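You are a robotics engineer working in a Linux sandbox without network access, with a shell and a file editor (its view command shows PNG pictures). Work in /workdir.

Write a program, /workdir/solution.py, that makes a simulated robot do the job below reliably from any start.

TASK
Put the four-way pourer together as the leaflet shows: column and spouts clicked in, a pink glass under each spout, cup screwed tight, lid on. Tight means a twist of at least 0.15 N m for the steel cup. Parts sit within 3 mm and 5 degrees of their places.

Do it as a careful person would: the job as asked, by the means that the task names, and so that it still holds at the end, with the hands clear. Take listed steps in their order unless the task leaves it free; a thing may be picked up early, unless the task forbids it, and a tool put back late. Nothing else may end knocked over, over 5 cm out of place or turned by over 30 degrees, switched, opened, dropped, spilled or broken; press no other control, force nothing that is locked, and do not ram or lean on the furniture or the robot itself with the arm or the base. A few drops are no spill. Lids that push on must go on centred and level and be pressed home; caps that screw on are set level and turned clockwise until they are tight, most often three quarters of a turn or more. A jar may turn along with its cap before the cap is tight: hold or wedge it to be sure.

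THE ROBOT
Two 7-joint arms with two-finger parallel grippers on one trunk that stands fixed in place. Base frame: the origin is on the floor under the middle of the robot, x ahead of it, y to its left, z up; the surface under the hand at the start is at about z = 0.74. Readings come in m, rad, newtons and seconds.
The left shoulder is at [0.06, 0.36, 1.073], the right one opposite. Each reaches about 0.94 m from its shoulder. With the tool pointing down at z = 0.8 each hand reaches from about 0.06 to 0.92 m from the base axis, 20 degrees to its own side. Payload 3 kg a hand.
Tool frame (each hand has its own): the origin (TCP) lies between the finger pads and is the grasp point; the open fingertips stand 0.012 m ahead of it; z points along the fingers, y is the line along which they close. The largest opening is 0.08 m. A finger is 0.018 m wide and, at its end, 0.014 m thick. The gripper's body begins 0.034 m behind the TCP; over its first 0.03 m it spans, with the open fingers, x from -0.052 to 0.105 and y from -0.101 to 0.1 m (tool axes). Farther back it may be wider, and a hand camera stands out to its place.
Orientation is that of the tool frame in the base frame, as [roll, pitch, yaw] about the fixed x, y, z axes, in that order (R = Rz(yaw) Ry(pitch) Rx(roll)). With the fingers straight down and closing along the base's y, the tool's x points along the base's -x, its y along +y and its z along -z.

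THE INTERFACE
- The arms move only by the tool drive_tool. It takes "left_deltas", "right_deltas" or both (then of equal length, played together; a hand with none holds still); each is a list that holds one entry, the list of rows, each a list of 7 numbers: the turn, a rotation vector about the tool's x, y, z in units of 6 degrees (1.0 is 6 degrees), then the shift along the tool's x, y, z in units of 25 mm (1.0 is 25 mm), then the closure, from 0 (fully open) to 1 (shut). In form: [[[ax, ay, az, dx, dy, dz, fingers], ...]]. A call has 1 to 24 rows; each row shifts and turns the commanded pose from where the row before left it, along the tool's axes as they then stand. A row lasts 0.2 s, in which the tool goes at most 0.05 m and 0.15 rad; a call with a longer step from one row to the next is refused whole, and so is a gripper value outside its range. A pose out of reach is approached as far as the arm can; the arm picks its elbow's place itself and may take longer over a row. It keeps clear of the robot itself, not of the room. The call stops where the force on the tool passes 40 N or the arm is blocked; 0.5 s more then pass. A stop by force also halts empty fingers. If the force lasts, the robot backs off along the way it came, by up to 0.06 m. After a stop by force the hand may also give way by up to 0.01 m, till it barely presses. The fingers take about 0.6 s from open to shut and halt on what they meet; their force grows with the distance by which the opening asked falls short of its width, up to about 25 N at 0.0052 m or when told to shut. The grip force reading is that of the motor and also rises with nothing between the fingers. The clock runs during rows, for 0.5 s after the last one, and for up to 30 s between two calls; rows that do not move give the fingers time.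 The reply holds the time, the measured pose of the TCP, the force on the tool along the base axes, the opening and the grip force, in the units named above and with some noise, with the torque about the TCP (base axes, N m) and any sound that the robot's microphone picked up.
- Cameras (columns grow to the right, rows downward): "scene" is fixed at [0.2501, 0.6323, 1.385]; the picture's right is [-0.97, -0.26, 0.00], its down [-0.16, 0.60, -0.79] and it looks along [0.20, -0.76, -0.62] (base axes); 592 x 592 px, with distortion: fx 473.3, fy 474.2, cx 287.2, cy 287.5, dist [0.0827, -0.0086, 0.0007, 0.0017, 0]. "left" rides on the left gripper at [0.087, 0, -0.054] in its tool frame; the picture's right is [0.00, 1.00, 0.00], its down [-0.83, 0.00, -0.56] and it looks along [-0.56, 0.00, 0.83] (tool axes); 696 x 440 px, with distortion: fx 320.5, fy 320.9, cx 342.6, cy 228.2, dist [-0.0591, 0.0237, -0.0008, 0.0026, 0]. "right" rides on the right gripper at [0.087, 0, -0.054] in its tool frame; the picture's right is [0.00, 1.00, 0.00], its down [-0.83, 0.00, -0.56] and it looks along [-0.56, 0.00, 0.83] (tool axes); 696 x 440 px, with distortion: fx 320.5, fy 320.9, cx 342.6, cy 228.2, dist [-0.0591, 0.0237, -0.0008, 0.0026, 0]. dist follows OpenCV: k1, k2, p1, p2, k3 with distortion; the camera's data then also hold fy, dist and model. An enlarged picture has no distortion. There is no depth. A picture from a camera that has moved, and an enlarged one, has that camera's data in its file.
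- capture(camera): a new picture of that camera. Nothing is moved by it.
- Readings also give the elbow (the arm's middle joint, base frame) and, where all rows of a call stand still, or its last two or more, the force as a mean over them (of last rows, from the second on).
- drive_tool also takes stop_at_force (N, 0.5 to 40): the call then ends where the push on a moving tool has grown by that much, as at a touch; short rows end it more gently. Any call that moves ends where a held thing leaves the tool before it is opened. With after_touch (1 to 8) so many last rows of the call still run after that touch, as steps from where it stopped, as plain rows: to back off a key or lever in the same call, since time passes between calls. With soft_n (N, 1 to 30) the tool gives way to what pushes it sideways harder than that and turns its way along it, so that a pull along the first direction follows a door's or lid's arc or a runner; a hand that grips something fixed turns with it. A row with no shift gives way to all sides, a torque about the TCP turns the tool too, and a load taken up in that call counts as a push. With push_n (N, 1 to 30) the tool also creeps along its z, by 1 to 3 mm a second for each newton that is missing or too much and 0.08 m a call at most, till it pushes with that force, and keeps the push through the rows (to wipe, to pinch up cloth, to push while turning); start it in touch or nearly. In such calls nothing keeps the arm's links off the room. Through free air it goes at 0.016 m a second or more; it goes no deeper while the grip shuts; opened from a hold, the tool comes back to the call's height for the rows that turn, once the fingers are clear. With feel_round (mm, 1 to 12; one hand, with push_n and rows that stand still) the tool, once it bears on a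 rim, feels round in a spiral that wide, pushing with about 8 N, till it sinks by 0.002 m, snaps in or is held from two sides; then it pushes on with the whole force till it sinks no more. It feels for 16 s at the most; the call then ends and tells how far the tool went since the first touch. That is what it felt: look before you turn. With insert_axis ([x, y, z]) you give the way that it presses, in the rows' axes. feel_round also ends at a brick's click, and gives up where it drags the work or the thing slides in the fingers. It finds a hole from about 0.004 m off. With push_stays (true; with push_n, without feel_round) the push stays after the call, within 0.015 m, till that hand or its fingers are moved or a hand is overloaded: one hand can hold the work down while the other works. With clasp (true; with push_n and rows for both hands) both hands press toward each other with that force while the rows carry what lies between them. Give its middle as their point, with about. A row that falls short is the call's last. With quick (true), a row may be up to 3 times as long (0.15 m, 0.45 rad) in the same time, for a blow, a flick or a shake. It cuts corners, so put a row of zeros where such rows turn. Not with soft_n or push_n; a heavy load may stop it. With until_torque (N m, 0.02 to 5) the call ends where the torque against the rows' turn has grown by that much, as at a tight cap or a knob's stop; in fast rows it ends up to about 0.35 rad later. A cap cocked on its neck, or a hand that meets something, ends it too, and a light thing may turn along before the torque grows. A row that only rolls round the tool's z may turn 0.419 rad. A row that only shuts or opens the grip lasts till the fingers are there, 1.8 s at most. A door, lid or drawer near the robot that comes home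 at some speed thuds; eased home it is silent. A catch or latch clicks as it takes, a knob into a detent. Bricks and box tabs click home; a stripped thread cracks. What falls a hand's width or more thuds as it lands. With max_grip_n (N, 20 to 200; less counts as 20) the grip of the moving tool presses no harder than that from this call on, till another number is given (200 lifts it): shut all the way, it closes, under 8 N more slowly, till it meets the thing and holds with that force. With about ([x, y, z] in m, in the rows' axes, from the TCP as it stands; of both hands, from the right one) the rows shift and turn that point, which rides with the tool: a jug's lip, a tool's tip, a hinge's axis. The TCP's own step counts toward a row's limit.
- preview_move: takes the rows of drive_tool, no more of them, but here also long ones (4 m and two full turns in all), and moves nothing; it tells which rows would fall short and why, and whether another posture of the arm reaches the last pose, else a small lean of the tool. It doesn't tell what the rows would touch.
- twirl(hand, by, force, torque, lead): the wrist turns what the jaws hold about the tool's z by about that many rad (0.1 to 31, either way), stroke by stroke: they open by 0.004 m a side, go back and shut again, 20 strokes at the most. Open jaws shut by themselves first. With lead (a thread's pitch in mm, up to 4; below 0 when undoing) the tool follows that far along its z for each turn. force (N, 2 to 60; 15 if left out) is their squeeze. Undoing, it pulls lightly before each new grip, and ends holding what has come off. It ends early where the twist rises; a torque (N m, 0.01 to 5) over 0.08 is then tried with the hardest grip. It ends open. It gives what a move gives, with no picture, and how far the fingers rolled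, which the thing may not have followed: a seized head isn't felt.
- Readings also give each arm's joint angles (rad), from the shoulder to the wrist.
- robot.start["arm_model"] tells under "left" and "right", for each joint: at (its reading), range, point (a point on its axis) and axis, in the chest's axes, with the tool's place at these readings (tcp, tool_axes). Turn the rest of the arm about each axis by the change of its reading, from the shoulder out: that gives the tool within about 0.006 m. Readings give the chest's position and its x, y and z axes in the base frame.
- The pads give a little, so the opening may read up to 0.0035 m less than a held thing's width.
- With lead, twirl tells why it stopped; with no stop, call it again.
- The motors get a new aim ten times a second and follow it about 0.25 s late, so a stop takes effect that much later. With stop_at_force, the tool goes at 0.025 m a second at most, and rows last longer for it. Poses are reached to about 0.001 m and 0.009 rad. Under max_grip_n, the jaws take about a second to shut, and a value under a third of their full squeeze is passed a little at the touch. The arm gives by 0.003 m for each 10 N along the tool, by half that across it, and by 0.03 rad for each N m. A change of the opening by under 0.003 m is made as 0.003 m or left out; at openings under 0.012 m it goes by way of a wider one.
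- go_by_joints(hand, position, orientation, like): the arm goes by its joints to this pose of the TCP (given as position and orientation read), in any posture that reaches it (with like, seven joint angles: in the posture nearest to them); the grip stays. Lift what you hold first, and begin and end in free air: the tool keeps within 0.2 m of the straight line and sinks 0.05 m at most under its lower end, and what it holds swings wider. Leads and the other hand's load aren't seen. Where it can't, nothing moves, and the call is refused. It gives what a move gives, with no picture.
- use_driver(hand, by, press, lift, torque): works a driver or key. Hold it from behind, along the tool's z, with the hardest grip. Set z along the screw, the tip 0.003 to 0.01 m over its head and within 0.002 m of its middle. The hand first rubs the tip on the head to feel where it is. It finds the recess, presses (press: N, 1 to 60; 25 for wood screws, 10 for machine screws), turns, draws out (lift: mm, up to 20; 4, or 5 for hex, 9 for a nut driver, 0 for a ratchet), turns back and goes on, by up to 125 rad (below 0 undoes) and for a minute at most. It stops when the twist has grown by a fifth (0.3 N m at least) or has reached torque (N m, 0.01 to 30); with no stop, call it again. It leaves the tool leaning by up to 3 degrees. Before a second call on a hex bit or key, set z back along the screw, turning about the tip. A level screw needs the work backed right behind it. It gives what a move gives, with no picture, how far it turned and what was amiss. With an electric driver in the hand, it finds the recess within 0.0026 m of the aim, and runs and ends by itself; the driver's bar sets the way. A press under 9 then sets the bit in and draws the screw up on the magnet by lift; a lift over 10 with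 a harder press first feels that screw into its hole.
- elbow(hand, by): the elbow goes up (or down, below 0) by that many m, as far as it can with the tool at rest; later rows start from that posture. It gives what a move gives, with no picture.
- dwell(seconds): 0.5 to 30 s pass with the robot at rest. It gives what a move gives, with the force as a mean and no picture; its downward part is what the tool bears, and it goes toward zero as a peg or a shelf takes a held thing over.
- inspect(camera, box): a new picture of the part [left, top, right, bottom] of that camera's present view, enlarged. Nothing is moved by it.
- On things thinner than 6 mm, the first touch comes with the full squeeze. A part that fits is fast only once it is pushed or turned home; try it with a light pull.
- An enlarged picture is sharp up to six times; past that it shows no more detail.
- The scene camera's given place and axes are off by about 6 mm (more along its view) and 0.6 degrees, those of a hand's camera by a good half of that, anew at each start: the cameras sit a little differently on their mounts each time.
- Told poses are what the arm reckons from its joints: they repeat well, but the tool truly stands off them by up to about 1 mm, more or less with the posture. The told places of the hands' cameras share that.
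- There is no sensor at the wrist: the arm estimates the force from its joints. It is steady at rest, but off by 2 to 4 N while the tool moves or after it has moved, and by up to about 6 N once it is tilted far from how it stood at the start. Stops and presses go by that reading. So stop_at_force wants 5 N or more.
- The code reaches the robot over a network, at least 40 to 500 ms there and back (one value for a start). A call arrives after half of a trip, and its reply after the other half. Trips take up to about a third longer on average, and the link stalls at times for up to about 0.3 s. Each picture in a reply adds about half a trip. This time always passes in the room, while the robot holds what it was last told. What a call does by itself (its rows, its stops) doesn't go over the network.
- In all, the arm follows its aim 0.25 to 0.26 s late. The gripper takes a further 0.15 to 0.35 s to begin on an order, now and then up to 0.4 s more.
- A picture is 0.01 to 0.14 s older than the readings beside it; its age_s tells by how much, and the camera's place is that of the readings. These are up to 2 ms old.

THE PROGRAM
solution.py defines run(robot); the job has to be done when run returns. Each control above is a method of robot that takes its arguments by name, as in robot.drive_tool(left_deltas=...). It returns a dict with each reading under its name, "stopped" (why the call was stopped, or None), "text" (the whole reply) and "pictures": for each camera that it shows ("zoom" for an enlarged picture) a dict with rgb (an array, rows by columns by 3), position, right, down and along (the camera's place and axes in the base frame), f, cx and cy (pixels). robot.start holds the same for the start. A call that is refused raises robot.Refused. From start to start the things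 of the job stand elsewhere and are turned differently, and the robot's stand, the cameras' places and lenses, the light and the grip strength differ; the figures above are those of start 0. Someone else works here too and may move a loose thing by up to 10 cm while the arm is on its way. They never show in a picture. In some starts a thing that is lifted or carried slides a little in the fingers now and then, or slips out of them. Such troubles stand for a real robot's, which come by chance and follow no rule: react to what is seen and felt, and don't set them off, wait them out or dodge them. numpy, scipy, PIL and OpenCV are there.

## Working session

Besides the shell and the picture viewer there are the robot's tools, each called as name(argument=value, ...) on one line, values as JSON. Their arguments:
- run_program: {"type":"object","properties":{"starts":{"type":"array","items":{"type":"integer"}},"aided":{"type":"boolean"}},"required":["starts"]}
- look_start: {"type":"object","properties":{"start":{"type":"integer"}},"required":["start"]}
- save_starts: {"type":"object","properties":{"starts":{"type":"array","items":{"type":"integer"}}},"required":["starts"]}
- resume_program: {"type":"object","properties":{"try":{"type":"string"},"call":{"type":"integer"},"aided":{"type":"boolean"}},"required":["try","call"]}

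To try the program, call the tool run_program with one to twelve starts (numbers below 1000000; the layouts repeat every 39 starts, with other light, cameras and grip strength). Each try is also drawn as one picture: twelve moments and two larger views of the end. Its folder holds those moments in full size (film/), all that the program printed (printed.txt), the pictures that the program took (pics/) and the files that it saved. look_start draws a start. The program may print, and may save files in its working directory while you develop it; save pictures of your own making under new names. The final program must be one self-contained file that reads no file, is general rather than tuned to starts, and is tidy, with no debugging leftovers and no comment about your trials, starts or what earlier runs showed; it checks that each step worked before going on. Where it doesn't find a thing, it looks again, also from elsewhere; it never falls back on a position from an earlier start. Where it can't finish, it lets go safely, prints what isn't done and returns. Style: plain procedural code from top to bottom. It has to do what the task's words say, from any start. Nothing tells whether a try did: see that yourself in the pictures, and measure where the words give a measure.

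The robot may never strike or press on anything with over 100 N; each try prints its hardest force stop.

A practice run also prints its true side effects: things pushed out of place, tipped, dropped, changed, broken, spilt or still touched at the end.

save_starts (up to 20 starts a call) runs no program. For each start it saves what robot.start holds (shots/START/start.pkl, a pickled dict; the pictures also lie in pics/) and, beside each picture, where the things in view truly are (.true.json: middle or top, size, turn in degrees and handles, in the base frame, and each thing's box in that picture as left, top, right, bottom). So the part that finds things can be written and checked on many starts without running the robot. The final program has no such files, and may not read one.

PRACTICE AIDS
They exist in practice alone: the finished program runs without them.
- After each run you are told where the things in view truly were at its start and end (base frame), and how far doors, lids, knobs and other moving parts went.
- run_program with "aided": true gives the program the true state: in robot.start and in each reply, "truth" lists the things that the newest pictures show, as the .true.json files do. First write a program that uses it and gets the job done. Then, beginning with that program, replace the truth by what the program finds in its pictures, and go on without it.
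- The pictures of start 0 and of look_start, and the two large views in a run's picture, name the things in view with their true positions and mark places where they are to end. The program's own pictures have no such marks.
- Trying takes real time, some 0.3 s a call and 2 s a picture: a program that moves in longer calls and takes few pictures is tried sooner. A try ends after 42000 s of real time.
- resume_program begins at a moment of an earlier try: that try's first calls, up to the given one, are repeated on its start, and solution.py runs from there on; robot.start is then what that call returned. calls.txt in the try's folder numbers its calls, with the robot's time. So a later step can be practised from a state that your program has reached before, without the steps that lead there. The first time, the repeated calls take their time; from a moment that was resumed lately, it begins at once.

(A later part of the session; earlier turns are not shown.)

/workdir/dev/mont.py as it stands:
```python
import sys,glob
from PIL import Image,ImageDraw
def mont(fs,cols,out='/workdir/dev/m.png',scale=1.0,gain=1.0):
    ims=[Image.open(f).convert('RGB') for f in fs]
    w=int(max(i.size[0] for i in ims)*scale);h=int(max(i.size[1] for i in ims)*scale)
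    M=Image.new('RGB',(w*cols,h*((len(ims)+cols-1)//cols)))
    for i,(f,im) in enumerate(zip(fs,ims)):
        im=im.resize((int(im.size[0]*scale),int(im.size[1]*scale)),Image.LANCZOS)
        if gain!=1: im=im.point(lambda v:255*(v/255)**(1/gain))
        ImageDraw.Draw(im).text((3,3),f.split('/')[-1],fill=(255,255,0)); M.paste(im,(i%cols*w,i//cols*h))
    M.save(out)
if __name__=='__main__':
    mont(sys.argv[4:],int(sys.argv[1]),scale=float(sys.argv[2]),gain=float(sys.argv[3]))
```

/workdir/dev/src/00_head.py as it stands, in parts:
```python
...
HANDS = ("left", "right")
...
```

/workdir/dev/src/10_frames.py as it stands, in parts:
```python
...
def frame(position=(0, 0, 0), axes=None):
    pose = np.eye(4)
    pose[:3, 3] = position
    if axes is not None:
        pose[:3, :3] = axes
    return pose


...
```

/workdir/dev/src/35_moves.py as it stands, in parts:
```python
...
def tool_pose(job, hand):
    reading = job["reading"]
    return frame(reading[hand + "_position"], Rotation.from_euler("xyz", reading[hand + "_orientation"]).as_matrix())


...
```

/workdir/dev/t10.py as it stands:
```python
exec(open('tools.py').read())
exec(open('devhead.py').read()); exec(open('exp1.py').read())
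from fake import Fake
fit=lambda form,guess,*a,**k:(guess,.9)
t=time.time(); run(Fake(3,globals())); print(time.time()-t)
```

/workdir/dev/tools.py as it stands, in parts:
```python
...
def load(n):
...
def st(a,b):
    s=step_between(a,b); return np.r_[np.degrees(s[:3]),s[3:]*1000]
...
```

```bash
cd /workdir/runs/010_start3; cut -c1-330 log.txt
```

```text
[3 7]    > inspect 2.58 times; it has an f, cx and cy of its own
[3 7] cal [-0.2   0.2  -0.   -3.47 -3.08 -4.51] 0.812
[5 10]    > inspect 2.11 times; it has an f, cx and cy of its own
[5 10] cal [-0.31  0.    0.23  3.59 -4.67 -3.33] 0.895
[7 13]    > inspect 2.43 times; it has an f, cx and cy of its own
[7 13] cal [ 0.12 -0.09  0.02  1.26  3.74 -5.46] 0.883
[9 16]    > inspect 1.80 times; it has an f, cx and cy of its own
[9 16] cal [ 0.25  0.04  0.03 -3.52  1.5  -5.47] 0.875
[11 18]    > inspect 1.85 times; it has an f, cx and cy of its own
[11 18] cal [ 0.2  -0.2  -0.05  1.24  5.86 -3.48] 0.798
[11 18] mount left [ 0.23 -0.12  0.08] [-2.79  0.52 -6.79] 0.181 0.601
[14 25]    > inspect 1.73 times; it has an f, cx and cy of its own
[14 25] cal [ 0.19  0.49  0.14 -1.22  3.53 -1.18] 0.744
[16 27]    > inspect 1.43 times; it has an f, cx and cy of its own
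[16 27] cal [ 0.14  0.31  0.17  0.57  3.68 -0.73] 0.8
[18 29]    > inspect 2.11 times; it has an f, cx and cy of its own
[18 29] cal [ 0.28 -0.08  0.06  2.95  1.93 -0.79] 0.816
[20 32]    > inspect 1.73 times; it has an f, cx and cy of its own
[20 32] cal [-0.55 -0.08  0.25 -0.6  -2.15 -0.83] 0.784
[22 35]    > inspect 1.85 times; it has an f, cx and cy of its own
[22 35] cal [-0.29  0.4   0.23 -4.58  0.36 -0.87] 0.834
[22 35] mount right [ 0.28  0.29 -0.04] [ 1.73  1.28 -1.31] 0.249 0.689
[22 35] PICK column right 0.969 grip tilt 0.0 tool tilt 0.0
[27 41]    > inspect 2.20 times; it has an f, cx and cy of its own
[27 41]   seen [ 0.    0.    0.62 -1.13 -0.2   1.91] 0.679
[31 46]      at [0. 0. 0. 0. 0. 0.] F [1.3, -1.2, -0.6] M [0.13, 0.23, 0.07] w 0.024 43.0
[32 47]      at [-0.    0.    0.    0.61 -0.17 49.4 ] F [0.3, -0.2, -3.1] M [0.12, 0.05, 0.03] w 0.024 43.4
[32 47]  HOVER [0.48]
[37 52]    > inspect 1.42 times; it has an f, cx and cy of its own
[37 52]   inhand [-0.42  0.42 -0.35  0.78  0.01  0.16] 0.685
[37 52]   base [-0.14  0.22 -0.02 -0.08 -0.64 -0.63] 0.872
[38 53]      at [ 0.16 -0.2  -0.17  0.5  -0.32 22.  ] F [-0.3, 0.2, -1.2] M [0.03, 0.05, -0.04] w 0.024 43.2
[39 56]    > drive_tool stopped in row 12 (right hand): the force on the tool changed by as much as was asked; the commanded pose now lies on the row's line, as far along as the tool got
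[39 56]      at [ 0.11 -0.2  -0.06  0.39 -0.3   2.6 ] F [0.3, -0.8, -1.3] M [0.07, 0.05, 0.04] w 0.024 43.3
[40 66]    > drive_tool the right tool went since the first touch: [0.0, 0.0005, -0.0022] | heard: snap | stopped in row 8 (right hand): it sank and bears again, or is held from two sides; the commanded pose is now the measured one
[40 66]      at [-0.71  0.53 -0.34 -0.45 -1.15  0.03] F [2.2, 1.3, -1.8] M [-0.07, 0.24, 0.04] w 0.024 42.8
[43 68]    > inspect 2.00 times; it has an f, cx and cy of its own
[43 68]   after [ 0.06 -0.25  0.2   0.21  0.18  1.71] 0.715 [([0.51, -0.154, 0.818], -93.0, 0, [0.762, 0.873])]
[43 68] PICK spout left 8.19 grip tilt 70.0 tool tilt 21.0
[48 79]    > inspect 3.65 times; it has an f, cx and cy of its own
[48 79]   seen [-0.   -0.   -3.76  0.14  2.29 -0.61] 0.681
[52 85]      at [0. 0. 0. 0. 0. 0.] F [3.3, 0.3, 0.9] M [-0.25, 0.33, 0.27] w 0.016 43.4
[53 86]      at [ 0.    0.    0.   -0.09 -0.01 50.3 ] F [2.2, 0.8, 1.0] M [-0.29, 0.35, 0.02] w 0.016 43.4
[53 86]  HOVER [2.37]
[58 95]    > inspect 2.94 times; it has an f, cx and cy of its own
[58 95]   inhand [-0.03  2.48 -0.08  2.71 -0.2  -1.74] 0.66
[58 95]   base [-0.01  0.04 -0.09  0.48 -0.05 -0.4 ] 0.867
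[59 96]      at [ 0.05 -0.28  0.1   0.63 -0.16 19.17] F [3.5, -0.1, 2.6] M [0.1, 0.02, -0.24] w 0.016 42.9
[60 98]    > drive_tool stopped in row 9 (left hand): the force on the tool changed by as much as was asked; the commanded pose now lies on the row's line, as far along as the tool got
[60 98]      at [-0.   -0.18 -0.02 -0.12 -0.57  1.48] F [2.8, -0.3, 1.7] M [0.01, 0.03, -0.08] w 0.016 42.7
[63 100]    > inspect 3.84 times; it has an f, cx and cy of its own
[63 100]   after [-0.85  1.66  0.   -0.01 -1.12  3.33] 0.904 [([0.378, 0.204, 0.765], 45.0, 0, [0.747, 0.783])]
[63 100] PICK spout left 7.142 grip tilt 40.0 tool tilt 51.0
[69 110]    > inspect 3.20 times; it has an f, cx and cy of its own
[69 110]   seen [-0.    0.    0.51  0.42  0.   -0.22] 0.662
[73 116]      at [0. 0. 0. 0. 0. 0.] F [0.0, 0.3, -1.5] M [-0.05, 0.18, -0.02] w 0.016 43.2
[74 117]      at [-0.02  0.11  0.06 -0.72  0.26 49.34] F [0.1, 0.3, -2.1] M [-0.08, 0.01, 0.12] w 0.016 43.2
[74 117]  HOVER [2.34]
[79 123]    > inspect 1.63 times; it has an f, cx and cy of its own
[79 123]   inhand [-0.05 -0.04  0.04 -1.25 -0.16  1.03] 0.756
[79 123]   base [-0.07  0.06  0.07 -0.24  0.12  0.08] 0.916
[80 125]      at [ 0.11 -0.25 -0.14  0.82  0.38 19.25] F [3.2, -1.3, 0.4] M [0.04, 0.19, 0.02] w 0.016 43.0
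[81 126]    > drive_tool stopped in row 4 (left hand): the force on the tool changed by as much as was asked; the commanded pose now lies on the row's line, as far along as the tool got
[81 126]      at [ 0.11 -0.25 -0.14  0.92 -0.02 11.65] F [2.7, -0.8, 3.5] M [-0.08, -0.01, 0.07] w 0.016 42.9
[84 128]    > inspect 2.82 times; it has an f, cx and cy of its own
[84 128]   after [ 0.23  0.11  0.   -0.11 -1.59 -0.03] 0.163 []
[84 128] PICK glass right 1.458 grip tilt 0.0 tool tilt 0.0
[88 138]    > inspect 2.48 times; it has an f, cx and cy of its own
[88 138]   seen [ 0.    0.   -0.19 -0.82  0.07 -0.2 ] 0.772
[92 144]      at [0. 0. 0. 0. 0. 0.] F [0.3, 0.4, -0.5] M [0.0, 0.15, 0.02] w 0.046 43.3
[93 145]      at [ 0.    0.    0.   -0.08  0.13 49.9 ] F [0.6, 0.5, -2.1] M [0.03, 0.14, -0.03] w 0.046 43.7
[93 145]  HOVER [0.83]
[97 148]    > inspect 1.62 times; it has an f, cx and cy of its own
[97 148]   inhand [-0.13  0.01 -0.01  0.28 -0.28 -0.57] 0.723
[97 148]   base [ 0.19 -0.05  0.19 -0.21  0.15  0.51] 0.594
[98 149]      at [-0.13 -0.23 -0.24  0.52  0.02  9.35] F [0.3, 0.3, -0.4] M [0.06, 0.08, 0.09] w 0.046 43.6
[99 151]      at [-0.18 -0.13 -0.24  0.52 -0.13 -1.95] F [-0.2, 0.3, 3.6] M [-0.02, 0.14, 0.01] w 0.046 43.1
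[102 153]    > inspect 2.24 times; it has an f, cx and cy of its own
[102 153]   after [-0.18 -0.03 -0.    0.76  0.2  -2.07] 0.812 [([0.508, -0.214, 0.786], -152.0, 0, [0.754, 0.818])]
[102 153] PICK glass right 1.793 grip tilt 20.0 tool tilt 20.0
[107 160]    > inspect 2.87 times; it has an f, cx and cy of its own
[107 160]   seen [ 0.    0.    0.85 -0.39 -0.17  0.7 ] 0.733
[111 166]      at [0. 0. 0. 0. 0. 0.] F [0.0, 0.0, 2.2] M [-0.03, -0.1, 0.19] w 0.044 43.4
[112 167]      at [ 0.07  0.09 -0.   -0.39  0.05 50.1 ] F [0.1, -0.7, -1.6] M [0.09, 0.16, 0.08] w 0.044 42.7
[112 167]  HOVER [0.51]
[116 171]    > inspect 1.95 times; it has an f, cx and cy of its own
[116 171]   inhand [-0.17  0.11 -0.07 -0.13 -0.3   0.21] 0.753
[116 171]   base [-0.38  0.24 -0.14  1.15  0.1   0.29] 0.457
[117 172]      at [ 0.1  -0.4  -0.45  1.16 -0.16  9.32] F [0.1, 0.6, -0.9] M [-0.17, -0.01, 0.1] w 0.044 42.9
[118 174]      at [ 0.15 -0.38 -0.36  0.64 -0.12 -1.98] F [-0.1, -0.1, 1.9] M [0.08, -0.08, 0.01] w 0.044 43.0
[121 176]    > inspect 2.51 times; it has an f, cx and cy of its own
[121 176]   after [ 0.41 -0.21  0.03  0.4  -0.1  -1.93] 0.74 [([0.571, -0.157, 0.786], 42.0, 0, [0.754, 0.818])]
[121 176] PICK glass left 1.451 grip tilt 10.0 tool tilt 10.0
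[126 187]    > inspect 2.29 times; it has an f, cx and cy of its own
[126 187]   seen [ 0.    0.    0.43 -0.37  0.71  0.04] 0.666
[130 193]      at [0. 0. 0. 0. 0. 0.] F [2.6, 0.3, 0.9] M [-0.21, 0.35, 0.0] w 0.044 43.0
[131 194]      at [ 0.04  0.11 -0.02  0.63  0.09 49.9 ] F [1.8, 0.4, 0.0] M [-0.12, 0.29, -0.23] w 0.044 42.8
[131 194]  HOVER [0.66]
[135 197]    > inspect 1.53 times; it has an f, cx and cy of its own
[135 197]   inhand [-0.08 -0.19 -0.   -0.1  -0.28  0.16] 0.598
[135 197]   base [ 0.36 -0.56 -0.39  0.05 -0.18 -0.35] 0.507
[136 199]      at [-0.   -0.17  0.23  0.71 -0.34  9.26] F [1.2, 0.4, -0.3] M [-0.26, 0.17, -0.24] w 0.044 43.1
[137 201]      at [-0.   -0.17  0.23  1.21 -0.44 -2.04] F [1.9, 0.2, 0.9] M [-0.24, 0.3, -0.08] w 0.044 43.0
[140 203]    > inspect 2.10 times; it has an f, cx and cy of its own
[140 203]   after [-0.33  0.04  0.05  0.9  -0.56 -2.48] 0.736 [([0.514, -0.095, 0.786], 42.0, 0, [0.754, 0.818])]
[140 203] PICK glass left 1.29 grip tilt 0.0 tool tilt 0.0
[145 209]    > inspect 2.52 times; it has an f, cx and cy of its own
[145 209]   seen [ 0.    0.   -0.23 -0.1   0.68  0.12] 0.689
[149 215]      at [0. 0. 0. 0. 0. 0.] F [2.0, 0.0, 0.9] M [-0.17, 0.31, -0.01] w 0.044 43.3
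[150 216]      at [ 0.11 -0.04  0.    0.72 -0.25 50.5 ] F [2.3, 0.6, -0.5] M [-0.01, 0.37, -0.23] w 0.044 43.3
[150 216]  HOVER [0.8]
[154 219]    > inspect 1.66 times; it has an f, cx and cy of its own
[154 219]   inhand [ 0.43 -0.67 -0.03 -1.12 -0.5   0.25] 0.584
[154 219]   base [ 0.1  -0.06 -0.06  0.03  0.12  0.02] 0.426
[155 220]      at [ 0.15  0.32 -0.11 -0.42  0.23  8.74] F [2.6, -0.1, -1.3] M [0.13, 0.43, -0.04] w 0.044 43.0
[156 222]      at [ 0.1   0.3  -0.11  0.3  -0.12 -1.86] F [2.5, -0.7, 3.1] M [-0.01, 0.34, 0.19] w 0.044 43.2
[159 224]    > inspect 2.34 times; it has an f, cx and cy of its own
[159 224]   after [-0.28  1.05  0.08 -0.18 -0.07 -2.05] 0.691 [([0.451, -0.15, 0.786], -48.0, 0, [0.754, 0.818])]
[159 224] PICK cross left 6.316 grip tilt 0.0 tool tilt 0.0
[164 231]    > inspect 1.29 times; it has an f, cx and cy of its own
[164 231]   seen [ 0.    0.    0.03 -0.34 -0.18 -0.17] 0.808
[168 237]      at [0. 0. 0. 0. 0. 0.] F [2.4, 0.8, -0.3] M [-0.25, 0.32, 0.05] w 0.025 43.0
[169 238]      at [-0.04  0.04  0.11  0.42  0.5  49.6 ] F [2.0, -0.1, -1.2] M [-0.14, 0.22, -0.18] w 0.025 42.7
[169 238]  HOVER [3.8]
[173 242]    > inspect 1.20 times; it has an f, cx and cy of its own
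[173 242]   inhand [ 0.03  0.1  -0.03  0.1  -0.26 -0.35] 0.674
[173 242]   base [0. 0. 0. 0. 0. 0.] 0.0
[174 244]      at [-0.01  0.39  0.   -0.92 -0.91 25.89] F [0.6, 1.7, -1.2] M [-0.14, 0.4, -0.24] w 0.025 42.9
[175 246]    > drive_tool stopped in row 10 (left hand): the force on the tool changed by as much as was asked; the commanded pose now lies on the row's line, as far along as the tool got
[175 246]      at [-0.02  0.28 -0.11 -0.43 -1.02 10.89] F [2.6, 0.8, -0.3] M [-0.15, 0.31, 0.09] w 0.025 42.9
[178 249]    > inspect 1.32 times; it has an f, cx and cy of its own
[178 249]   after [-0.04 -0.35 -0.36  0.93 -0.62  0.43] 0.787 [([0.51, -0.154, 0.856], 87.0, 0, [0.85, 0.862])]
[178 249] PICK cup right 2.029 grip tilt 30.0 tool tilt 43.0
[183 259]    > inspect 2.07 times; it has an f, cx and cy of its own
[183 259]   seen [-0.    0.   -6.82  2.19 -4.83  0.56] 0.479
[187 265]      at [0. 0. 0. 0. 0. 0.] F [-0.6, -0.6, 0.4] M [0.0, -0.06, 0.08] w 0.055 43.0
[188 266]      at [ 0.09 -0.09  0.02  0.03  0.03 50.7 ] F [0.4, -0.3, -2.7] M [-0.08, 0.03, -0.03] w 0.055 43.3
[192 275]    > drive_tool stopped in row 12 (right hand): the force on the tool changed by as much as was asked; the commanded pose now lies on the row's line, as far along as the tool got
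[192 275]      at [ 0.07 -0.02 -0.04 -0.53  0.25  0.39] F [0.6, -0.4, -1.2] M [-0.01, 0.09, 0.07] w 0.055 42.9
[195 277]    > inspect 1.54 times; it has an f, cx and cy of its own
[195 277]   after [-0.4  -0.14 -0.   -0.56  2.    0.07] 0.627 [([0.658, -0.358, 0.775], -38.0, 0, [0.74, 0.81])]
[195 277] PICK cup right 0.805 grip tilt 0.0 tool tilt 0.0
[200 283]    > inspect 2.24 times; it has an f, cx and cy of its own
[200 283]   seen [ 0.    0.   -0.11 -1.73  3.88 -0.01] 0.728
[204 289]      at [0. 0. 0. 0. 0. 0.] F [0.4, 1.1, -0.2] M [-0.06, 0.08, 0.06] w 0.056 43.0
[205 290]      at [ 0.    0.   -0.    0.04 -0.26 49.9 ] F [0.2, 0.6, -2.3] M [-0.09, 0.13, 0.03] w 0.056 43.0
[205 290]  HOVER [0.45]
[209 293]    > inspect 1.55 times; it has an f, cx and cy of its own
[209 293]   inhand [-0.22  0.25  0.    1.01 -0.16 -0.11] 0.704
[209 293]   base [ 0.21 -0.08  0.13 -0.12  0.99  0.64] 0.661
[210 294]      at [ 0.12 -0.16  0.03  0.48  0.04 14.81] F [1.9, -0.2, -0.9] M [-0.07, 0.31, -0.07] w 0.056 42.8
[211 296]    > drive_tool stopped in row 8 (right hand): the force on the tool changed by as much as was asked; the commanded pose now lies on the row's line, as far along as the tool got
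[211 296]      at [-0.14 -0.02  0.04  0.44 -0.12  5.7 ] F [-0.2, -0.1, 0.7] M [-0.2, 0.13, 0.05] w 0.055 43.2
[212 363]    > twirl fingers rolled: 19.722 | strokes: 7
[212 363]      at [ -0.    -0.22 130.04  -0.19   0.1    2.1 ] F [1.3, -0.2, -0.1] M [-0.01, 0.25, 0.02] w 0.07 0.0
[213 363] [{'name': 'pourer foot', 'centre': [0.51, -0.153, 0.761], 'size': [0.18, 0.18, 0.042], 'yaw': -93.0, 'tilt': 0, 'foot_top_z': [0.74, 0.782]}, {'name': 'red cross piece', 'centre': [0.51, -0.154, 0.856], 'size': [0.148, 0.148, 0.012], 'yaw': 87.0, 'tilt': 0, 'foot_top_z': [0.85, 0.862]}, {'name': 'steel cup', 'centre': 
[214 400]    > twirl fingers rolled: 5.445 | strokes: 4 | stopped: the twist at the wrist rose to the torque asked for
[214 400]      at [  -0.37    0.58 -148.53   -0.75   -0.65    1.71] F [0.9, 0.5, -0.9] M [-0.05, 0.18, 0.02] w 0.07 0.1
[215 400] [{'name': 'pourer foot', 'centre': [0.51, -0.153, 0.761], 'size': [0.18, 0.18, 0.042], 'yaw': -93.0, 'tilt': 0, 'foot_top_z': [0.74, 0.782]}, {'name': 'red cross piece', 'centre': [0.51, -0.154, 0.856], 'size': [0.148, 0.148, 0.012], 'yaw': 87.0, 'tilt': 0, 'foot_top_z': [0.85, 0.862]}, {'name': 'steel cup', 'centre': 
[218 403]    > inspect 2.01 times; it has an f, cx and cy of its own
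[218 403]   after [-0.1   0.46 -0.02 -0.16 -0.76  0.22] 0.695 [([0.51, -0.153, 0.897], -30.0, 0, [0.862, 0.932])]
[218 403] PICK spout right 4.699 grip tilt 10.0 tool tilt 9.98
[224 410]    > inspect 3.61 times; it has an f, cx and cy of its own
[224 410]   seen [-0.    0.    0.11 -0.57 -1.46 -1.2 ] 0.594
[228 415]      at [0. 0. 0. 0. 0. 0.] F [-0.6, -0.3, -1.4] M [0.03, 0.14, 0.21] w 0.016 43.1
[229 416]      at [-0.11  0.03 -0.06 -0.27 -1.01 49.6 ] F [0.8, 0.2, -0.6] M [0.05, 0.28, 0.05] w 0.016 42.6
[229 416]  HOVER [1.79]
[234 422]    > inspect 1.82 times; it has an f, cx and cy of its own
[234 422]   inhand [-0.57 -0.25  0.1  -0.15 -0.46  0.47] 0.56
[234 422]   base [ 0.31  0.   -0.02  1.6   0.42  0.11] 0.654
[235 423]      at [-0.32 -0.1   0.17 -0.45 -0.43 22.68] F [1.2, 0.3, 0.0] M [0.0, 0.14, 0.1] w 0.016 42.8
[236 426]    > drive_tool stopped in row 13 (right hand): the force on the tool changed by as much as was asked; the commanded pose now lies on the row's line, as far along as the tool got
[236 426]      at [-0.26 -0.11  0.17 -0.14 -0.99  1.98] F [0.4, 0.6, 0.7] M [-0.14, 0.12, 0.13] w 0.016 42.4
[237 434]    > drive_tool the right tool went since the first touch: [-0.0005, -0.0003, -0.0011] | heard: snap | stopped in row 8 (right hand): it sank and bears again, or is held from two sides; the commanded pose is now the measured one
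[237 434]      at [ 0.94 -0.21  1.25 -0.59 -0.55  0.68] F [-0.4, 1.2, -0.6] M [-0.1, 0.03, 0.12] w 0.016 42.7
[240 436]    > inspect 3.37 times; it has an f, cx and cy of its own
[240 436]   after [-0.07  0.46  0.01 -0.83 -1.09  0.99] 0.685 [([0.507, -0.214, 0.861], 59.0, 0, [0.843, 0.879])]
[240 436] PICK spout right 4.5 grip tilt 10.0 tool tilt 10.05
[246 443]    > inspect 3.69 times; it has an f, cx and cy of its own
[246 443]   seen [ 0.    0.    0.01 -0.6   3.37  0.02] 0.111
[250 449]      at [0. 0. 0. 0. 0. 0.] F [1.0, 0.1, 0.7] M [-0.09, 0.02, 0.15] w 0.0 31.6
```

View /workdir/runs/010_start3/film.png

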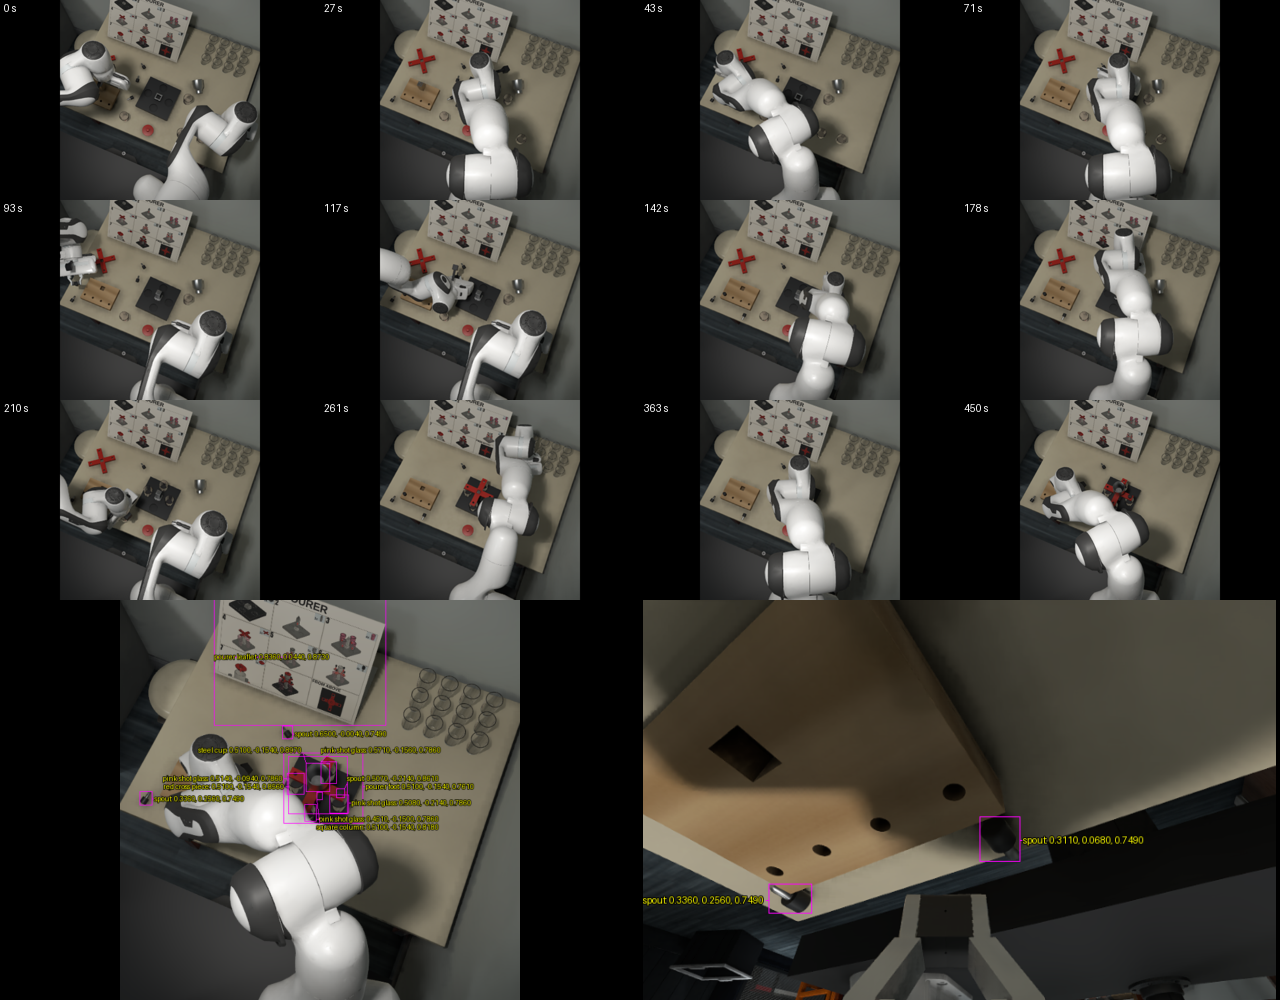

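```bash
cd /workdir/dev
cat > t11.py <<'EOF'
exec(open('tools.py').read())
P,C=load(10)
cmd={}
for i,(name,kw,r) in enumerate(C):
    if 'left_position' not in r: continue
    J={'reading':r}
    if name=='start': cmd={h:tool_pose(J,h) for h in HANDS}
    elif name=='go_by_joints':
        h=kw['hand']; T=frame(kw['position'],Rotation.from_euler('xyz',kw['orientation']).as_matrix())
        if 30<i<130: print(i,'J',h,st(T,tool_pose(J,h)))
        cmd[h]=tool_pose(J,h)
    elif name=='drive_tool':
        h='left' if 'left_deltas' in kw else 'right'; T=cmd[h]; rows=kw[h+'_deltas'][0]
        for x in rows: x=np.array(x); T=T@frame(x[3:6]*.025,Rotation.from_rotvec(np.radians(x[:3]*6)).as_matrix())
        M=tool_pose(J,h); d=st(prev[h],M)
        if 30<i<130: print(i,'R',h,'err',st(T,M),'moved',d[3:],'tool',d[3:]@M[:3,:3],len(rows),bool(r['stopped']))
        cmd[h]=M if r['stopped'] else T
    prev={h:tool_pose(J,h) for h in HANDS}
print([ (k,v) for k,v in C[40][2].items() if not k.startswith(('left','right','truth','chest','text'))])
print([ (k,v) for k,v in C[214][2].items() if not k.startswith(('left','right','truth','chest','text'))])
print([os.path.basename(p['file']) for p in P])
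EOF
python3 t11.py
```

```text
31 R right err [ 0.02  0.    0.1   0.13 -0.6   0.49] moved [ 0.  -0.1  0.1] tool [ 0.  -0.1 -0.1] 1 False
32 R right err [ 0.02  0.    0.1   0.73 -0.2  -0.11] moved [ 0.6  0.4 49.4] tool [ -0.6    0.41 -49.4 ] 2 False
33 R right err [ 0.09  0.12  0.1   0.33 -0.3   0.29] moved [-0.4 -0.1 40.4] tool [  0.48  -0.03 -40.4 ] 2 False
34 J right [-0.04  0.12 -0.02 -0.15  0.54  0.23]
35 R right err [ 0.06 -0.23 -0.02  0.15 -0.56 -0.37] moved [  0.3  -1.1 -40.6] tool [-0.19 -1.15 40.6 ] 2 False
38 R right err [ 0.16 -0.2  -0.17  0.21 -0.55  0.01] moved [ 0.6  0.2 -5.1] tool [-0.55  0.27  5.1 ] 1 False
39 R right err [ 0.11 -0.2  -0.06  0.11 -0.45  5.61] moved [ -0.1   0.1 -19.4] tool [ 0.24  0.24 19.4 ] 13 True
40 R right err [-0.82  0.73 -0.29  0.2   0.3  -2.6 ] moved [ 0.2  0.3 -2.6] tool [-0.2   0.37  2.59] 8 True
41 R right err [0.  0.  0.  0.1 0.  0. ] moved [0.1 0.  0. ] tool [-0.1   0.01 -0.  ] 1 False
42 R right err [0.  0.  0.  0.6 0.2 0.1] moved [ 0.5  0.2 50.1] tool [ -0.24  -0.9  -50.09] 2 False
44 R right err [ 0.11 -0.01 -0.    0.6   0.3  -0.2 ] moved [ 0.   0.1 39.7] tool [  0.2   -0.72 -39.69] 2 False
45 J right [-0.21  0.11  0.09 -0.3  -0.4   0.2 ]
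46 R left err [ 0.   0.   0.   0.  -0.1  0. ] moved [-0.1  0.   0. ] tool [ 0.1 -0.   0. ] 1 False
47 J left [ 0.09 -0.03  0.07 -0.21 -0.07 -0.3 ]
49 R left err [0.  0.  0.  0.1 0.2 0.1] moved [0.1 0.2 0.1] tool [-0.07 -0.22 -0.08] 1 False
50 R left err [ 0.05 -0.15  0.09  0.32  0.1   0.32] moved [ -0.6   0.7 -30.1] tool [ 9.9  -0.1  28.44] 1 False
51 R left err [ 0.05 -0.15  0.09 -0.28 -0.3   0.92] moved [ -0.6  -0.4 -29.4] tool [10.29  0.76 27.54] 1 False
52 R left err [ 0.05 -0.15  0.09 -0.18 -0.    0.62] moved [ 0.1  0.3 -0.3] tool [ 0.01 -0.3   0.32] 1 False
53 R left err [ 0.05 -0.15  0.09 -0.18  0.1   0.92] moved [ 0.   0.1 50.3] tool [-18.01  -0.2  -46.96] 2 False
54 R left err [ 0.05 -0.15  0.09  0.42  0.2   0.62] moved [ 0.6  0.1 39.7] tool [-13.79  -0.55 -37.23] 2 False
55 J left [ 0.11  0.31  0.08 -0.12  0.61 -0.28]
56 R left err [-0.31 -0.13 -0.07  1.18 -0.99  0.22] moved [   1.3   -1.6 -119.5] tool [-112.5    -1.52   40.31] 4 False
59 R left err [ 0.05 -0.28  0.1   0.49 -0.17  0.2 ] moved [-1.8  0.1 -8.3] tool [-7.08  1.    4.58] 1 False
60 R left err [-0.   -0.18 -0.02 -0.21 -0.57  4.5 ] moved [ -0.7  -0.4 -13.7] tool [-12.35   0.02   5.99] 10 True
61 R left err [ 0.1  -0.08  0.24  1.7  -0.3   0.2 ] moved [ 1.7 -0.3  0.2] tool [-0.32 -1.11 -1.29] 1 False
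62 R left err [ 0.1  -0.08  0.12  0.3  -0.1   0.2 ] moved [-1.4  0.2 50. ] tool [ 46.58   0.84 -18.21] 2 False
64 J right [-0.32  0.23  0.09  0.2  -0.3   0.3 ]
65 R left err [-0.   -0.    0.11  0.7  -0.4   0.4 ] moved [0. 0. 0.] tool [0. 0. 0.] 1 False
66 R left err [ 0.07 -0.03  0.01  0.9  -0.5   0.2 ] moved [ 0.2 -0.1 39.8] tool [ 36.71  -0.21 -15.38] 2 False
67 J left [-0.16  0.22 -0.08  0.4   0.15  0.04]
68 R left err [ 0.1  -0.27 -0.02 -0.2   0.05 -0.26] moved [ -0.6  -0.1 -80.3] tool [-63.03   0.1   49.75] 3 False
70 R left err [ 0.08 -0.16 -0.02 -0.2   0.15 -0.16] moved [0.  0.1 0.1] tool [ 0.09 -0.1  -0.05] 1 False
71 R left err [ 0.06 -0.27  0.05 -0.37 -0.17  0.47] moved [  0.3  -0.6 -29.6] tool [-22.96   0.65  18.68] 1 False
72 R left err [ 0.09 -0.21 -0.02  0.93  0.13  0.27] moved [  1.3   0.3 -30.2] tool [-22.71  -0.07  19.95] 1 False
73 R left err [ 0.09 -0.21 -0.02  0.63  0.13  0.17] moved [-0.3  0.  -0.1] tool [-0.26 -0.04 -0.17] 1 False
74 R left err [ 0.07 -0.1   0.04 -0.07  0.33 -0.43] moved [-0.7  0.2 49.4] tool [ 38.03  -0.35 -31.53] 2 False
75 R left err [ 0.07 -0.1  -0.08 -0.37  0.43 -0.33] moved [-0.3  0.1 80.1] tool [ 62.17  -0.22 -50.51] 3 False
76 J left [-0.13  0.18 -0.05 -0.72  0.33 -0.52]
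77 R left err [ 0.1  -0.23 -0.12  0.58 -0.57  0.18] moved [  1.3  -0.9 -79.3] tool [51.54  0.99 60.28] 3 False
80 R left err [ 0.11 -0.25 -0.14  0.69  0.3   0.28] moved [ 1.6  0.8 -4.7] tool [ 4.23 -0.8   2.61] 1 False
81 R left err [ 0.11 -0.25 -0.14  0.79 -0.1  14.68] moved [ 0.1 -0.4 -3.6] tool [2.37 0.4  2.71] 10 True
82 R left err [ 0.   0.   0.  -0.1  0.   0. ] moved [-0.1  0.   0. ] tool [-0.08  0.    0.06] 1 False
83 R left err [ 0.09 -0.11 -0.02  0.4   0.   -0.1 ] moved [ 0.5  0.  49.9] tool [-31.34  -0.14 -38.83] 2 False
85 J left [ 0.21  0.11 -0.03 -0.1   0.2  -0.3 ]
86 R right err [0. 0. 0. 0. 0. 0.] moved [ 0.  -0.1  0. ] tool [ 0.  -0.1  0. ] 1 False
87 J right [ 0.18  0.14 -0.02 -0.1  -0.2  -0.3 ]
89 R right err [ 0.   0.   0.   0.1 -0.3  0.3] moved [ 0.1 -0.3  0.3] tool [-0.31 -0.06 -0.3 ] 1 False
90 R right err [-0.29 -0.06  0.17  0.32  0.33  0.1 ] moved [ -0.5   0.9 -30.1] tool [ 1.18  0.06 30.09] 1 False
91 R right err [-0.29 -0.06  0.17  0.42  0.13  1.1 ] moved [  0.1  -0.2 -29. ] tool [-0.08  0.03 29.  ] 1 False
92 R right err [-0.29 -0.06  0.17  0.32  0.13  0.8 ] moved [-0.1  0.  -0.3] tool [ 0.05 -0.09  0.3 ] 1 False
93 R right err [-0.29 -0.06  0.17  0.02  0.13  0.7 ] moved [-0.3  0.  49.9] tool [ -0.1   -0.34 -49.9 ] 2 False
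94 J right [-0.04  0.13 -0.06 -0.49 -0.    0.19]
95 R right err [ 0.04 -0.28  0.06  0.91 -0.1   0.19] moved [   1.4   -0.1 -120. ] tool [  0.1    1.39 120.  ] 4 False
98 R right err [-0.13 -0.23 -0.24  0.3   0.15  0.35] moved [-0.2  0.1 -5.1] tool [ 0.22 -0.11  5.1 ] 1 False
99 R right err [-0.18 -0.13 -0.24  0.4   0.05  1.05] moved [  0.1  -0.1 -11.3] tool [-0.06  0.11 11.3 ] 7 False
100 R right err [-0.18 -0.13  0.28  0.6   0.15  0.15] moved [ 0.2  0.1 -0.9] tool [0.   0.23 0.9 ] 1 False
101 R right err [-0.03 -0.17  0.28  0.8  -0.65  0.05] moved [ 0.2 -0.8 49.9] tool [ -1.05  -0.38 -49.89] 2 False
103 J left [ 0.21  0.17 -0.09  0.   -0.2  -0.2 ]
104 R right err [-0.13 -0.23  0.28  0.9  -0.65  0.15] moved [0. 0. 0.] tool [0. 0. 0.] 1 False
105 R right err [-0.08 -0.07  0.28  0.3  -0.75 -0.15] moved [-0.6 -0.1 39.7] tool [ -0.01  -0.8  -39.7 ] 2 False
106 J right [ 0.13  0.04 -0.05 -0.2  -0.3   0.7 ]
108 R right err [-0.04  0.03 -0.09  0.3  -0.1  -0.4 ] moved [ 0.3 -0.1 -0.4] tool [-0.42  0.1   0.27] 1 False
109 R right err [ 0.13  0.04 -0.1   0.59  0.07 -0.6 ] moved [  0.1   0.3 -30.2] tool [-10.3    0.26  28.39] 1 False
110 R right err [ 0.07 -0.05 -0.1   0.59 -0.33 -0.6 ] moved [  0.   -0.4 -30. ] tool [-10.48  -0.37  28.11] 1 False
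111 R right err [-0.03  0.02 -0.06  0.49 -0.33 -0.7 ] moved [-0.1  0.  -0.1] tool [ 0.04 -0.06  0.12] 1 False
112 R right err [ 0.04  0.11 -0.06  0.19 -0.33 -0.6 ] moved [-0.3  0.  50.1] tool [ 17.46  -0.2  -46.96] 2 False
113 J right [-0.08  0.14  0.14  0.1   0.29  0.02]
114 R right err [ 0.06 -0.12 -0.09  0.8  -0.31  0.22] moved [   0.7   -0.6 -159.8] tool [-54.97  -1.09 150.05] 5 False
117 R right err [ 0.1  -0.4  -0.45  0.81 -0.26  0.33] moved [ 1.1  0.8 -4.6] tool [-2.83  0.25  3.86] 1 False
118 R right err [ 0.15 -0.38 -0.36  0.31 -0.26  1.03] moved [ -0.5   0.  -11.3] tool [-3.44  0.3  10.77] 7 False
119 R right err [ 0.15 -0.38 -0.36  0.21 -0.26  0.53] moved [-0.1  0.  -0.5] tool [-0.09  0.05  0.5 ] 1 False
120 R right err [ 0.02 -0.12 -0.25  0.11 -0.56  0.73] moved [-0.1 -0.3 50.2] tool [ 17.61  -0.53 -47.01] 2 False
122 R right err [ 0.   -0.2  -0.23  0.41 -0.06  0.43] moved [ 0.3  0.5 39.7] tool [ 13.26   0.03 -37.42] 2 False
123 J right [-0.26  0.11  0.26 -0.1  -0.4   0.6 ]
124 R left err [-0.3  -0.17  0.    0.    0.1   0.  ] moved [0. 0. 0.] tool [0. 0. 0.] 1 False
125 J left [-0.18  0.09 -0.01 -0.2  -0.2   0.45]
127 R left err [-0.    0.    0.11  0.1   0.1   0.  ] moved [0.1 0.1 0. ] tool [ 0.12  0.06 -0.02] 1 False
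128 R left err [ 0.44 -0.24  0.21  0.87  0.39 -0.89] moved [  0.6   1.2 -31.3] tool [ 6.48  0.14 30.65] 1 False
129 R left err [ 0.33 -0.2   0.21 -0.13 -0.31  0.01] moved [ -1.   -0.7 -29.1] tool [ 3.9  -0.77 28.85] 1 False
[('stopped', 'stopped in row 8 (right hand): it sank and bears again, or is held from two sides; the commanded pose is now the measured one'), ('time', 65.6), ('the right tool went since the first touch', [0.0, 0.0005, -0.0022]), ('heard', 'snap'), ('stopped in row 8 (right hand)', 'it sank and bears again, or is held from two sides; the commanded pose is now the measured one'), ('pictures', {})]
[('stopped', 'the twist at the wrist rose to the torque asked for'), ('time', 400.5), ('fingers rolled', 5.445), ('strokes', 4), ('pictures', {})]
['004_zoom.png', '006_zoom.png', '009_zoom.png', '011_zoom.png', '013_zoom.png', '017_zoom.png', '020_zoom.png', '022_zoom.png', '025_zoom.png', '027_zoom.png', '033_zoom.png', '044_right.png', '045_zoom.png', '053_zoom.png', '060_zoom.png', '071_left.png', '072_zoom.png', '078_zoom.png', '086_zoom.png', '097_left.png', '098_zoom.png', '103_zoom.png', '108_zoom.png', '117_right.png', '118_zoom.png', '124_zoom.png', '130_zoom.png', '139_right.png', '140_zoom.png', '145_zoom.png', '151_zoom.png', '160_left.png', '161_zoom.png', '167_zoom.png', '172_zoom.png', '181_left.png', '182_zoom.png', '188_zoom.png', '193_zoom.png', '202_left.png', '203_zoom.png', '209_zoom.png', '214_zoom.png', '223_right.png', '228_zoom.png', '233_zoom.png', '242_right.png', '243_zoom.png', '248_right.png', '251_right.png', '254_zoom.png', '260_zoom.png', '270_right.png', '271_zoom.png', '277_zoom.png', '283_zoom.png']
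```

```bash
cd /workdir/runs/010_start3/pics; python3 /workdir/dev/mont.py 3 0.85 1.5 060_zoom.png 071_left.png 072_zoom.png 097_left.png 098_zoom.png 103_zoom.png 202_left.png 242_right.png 270_right.png
```

```text
(no output)
```

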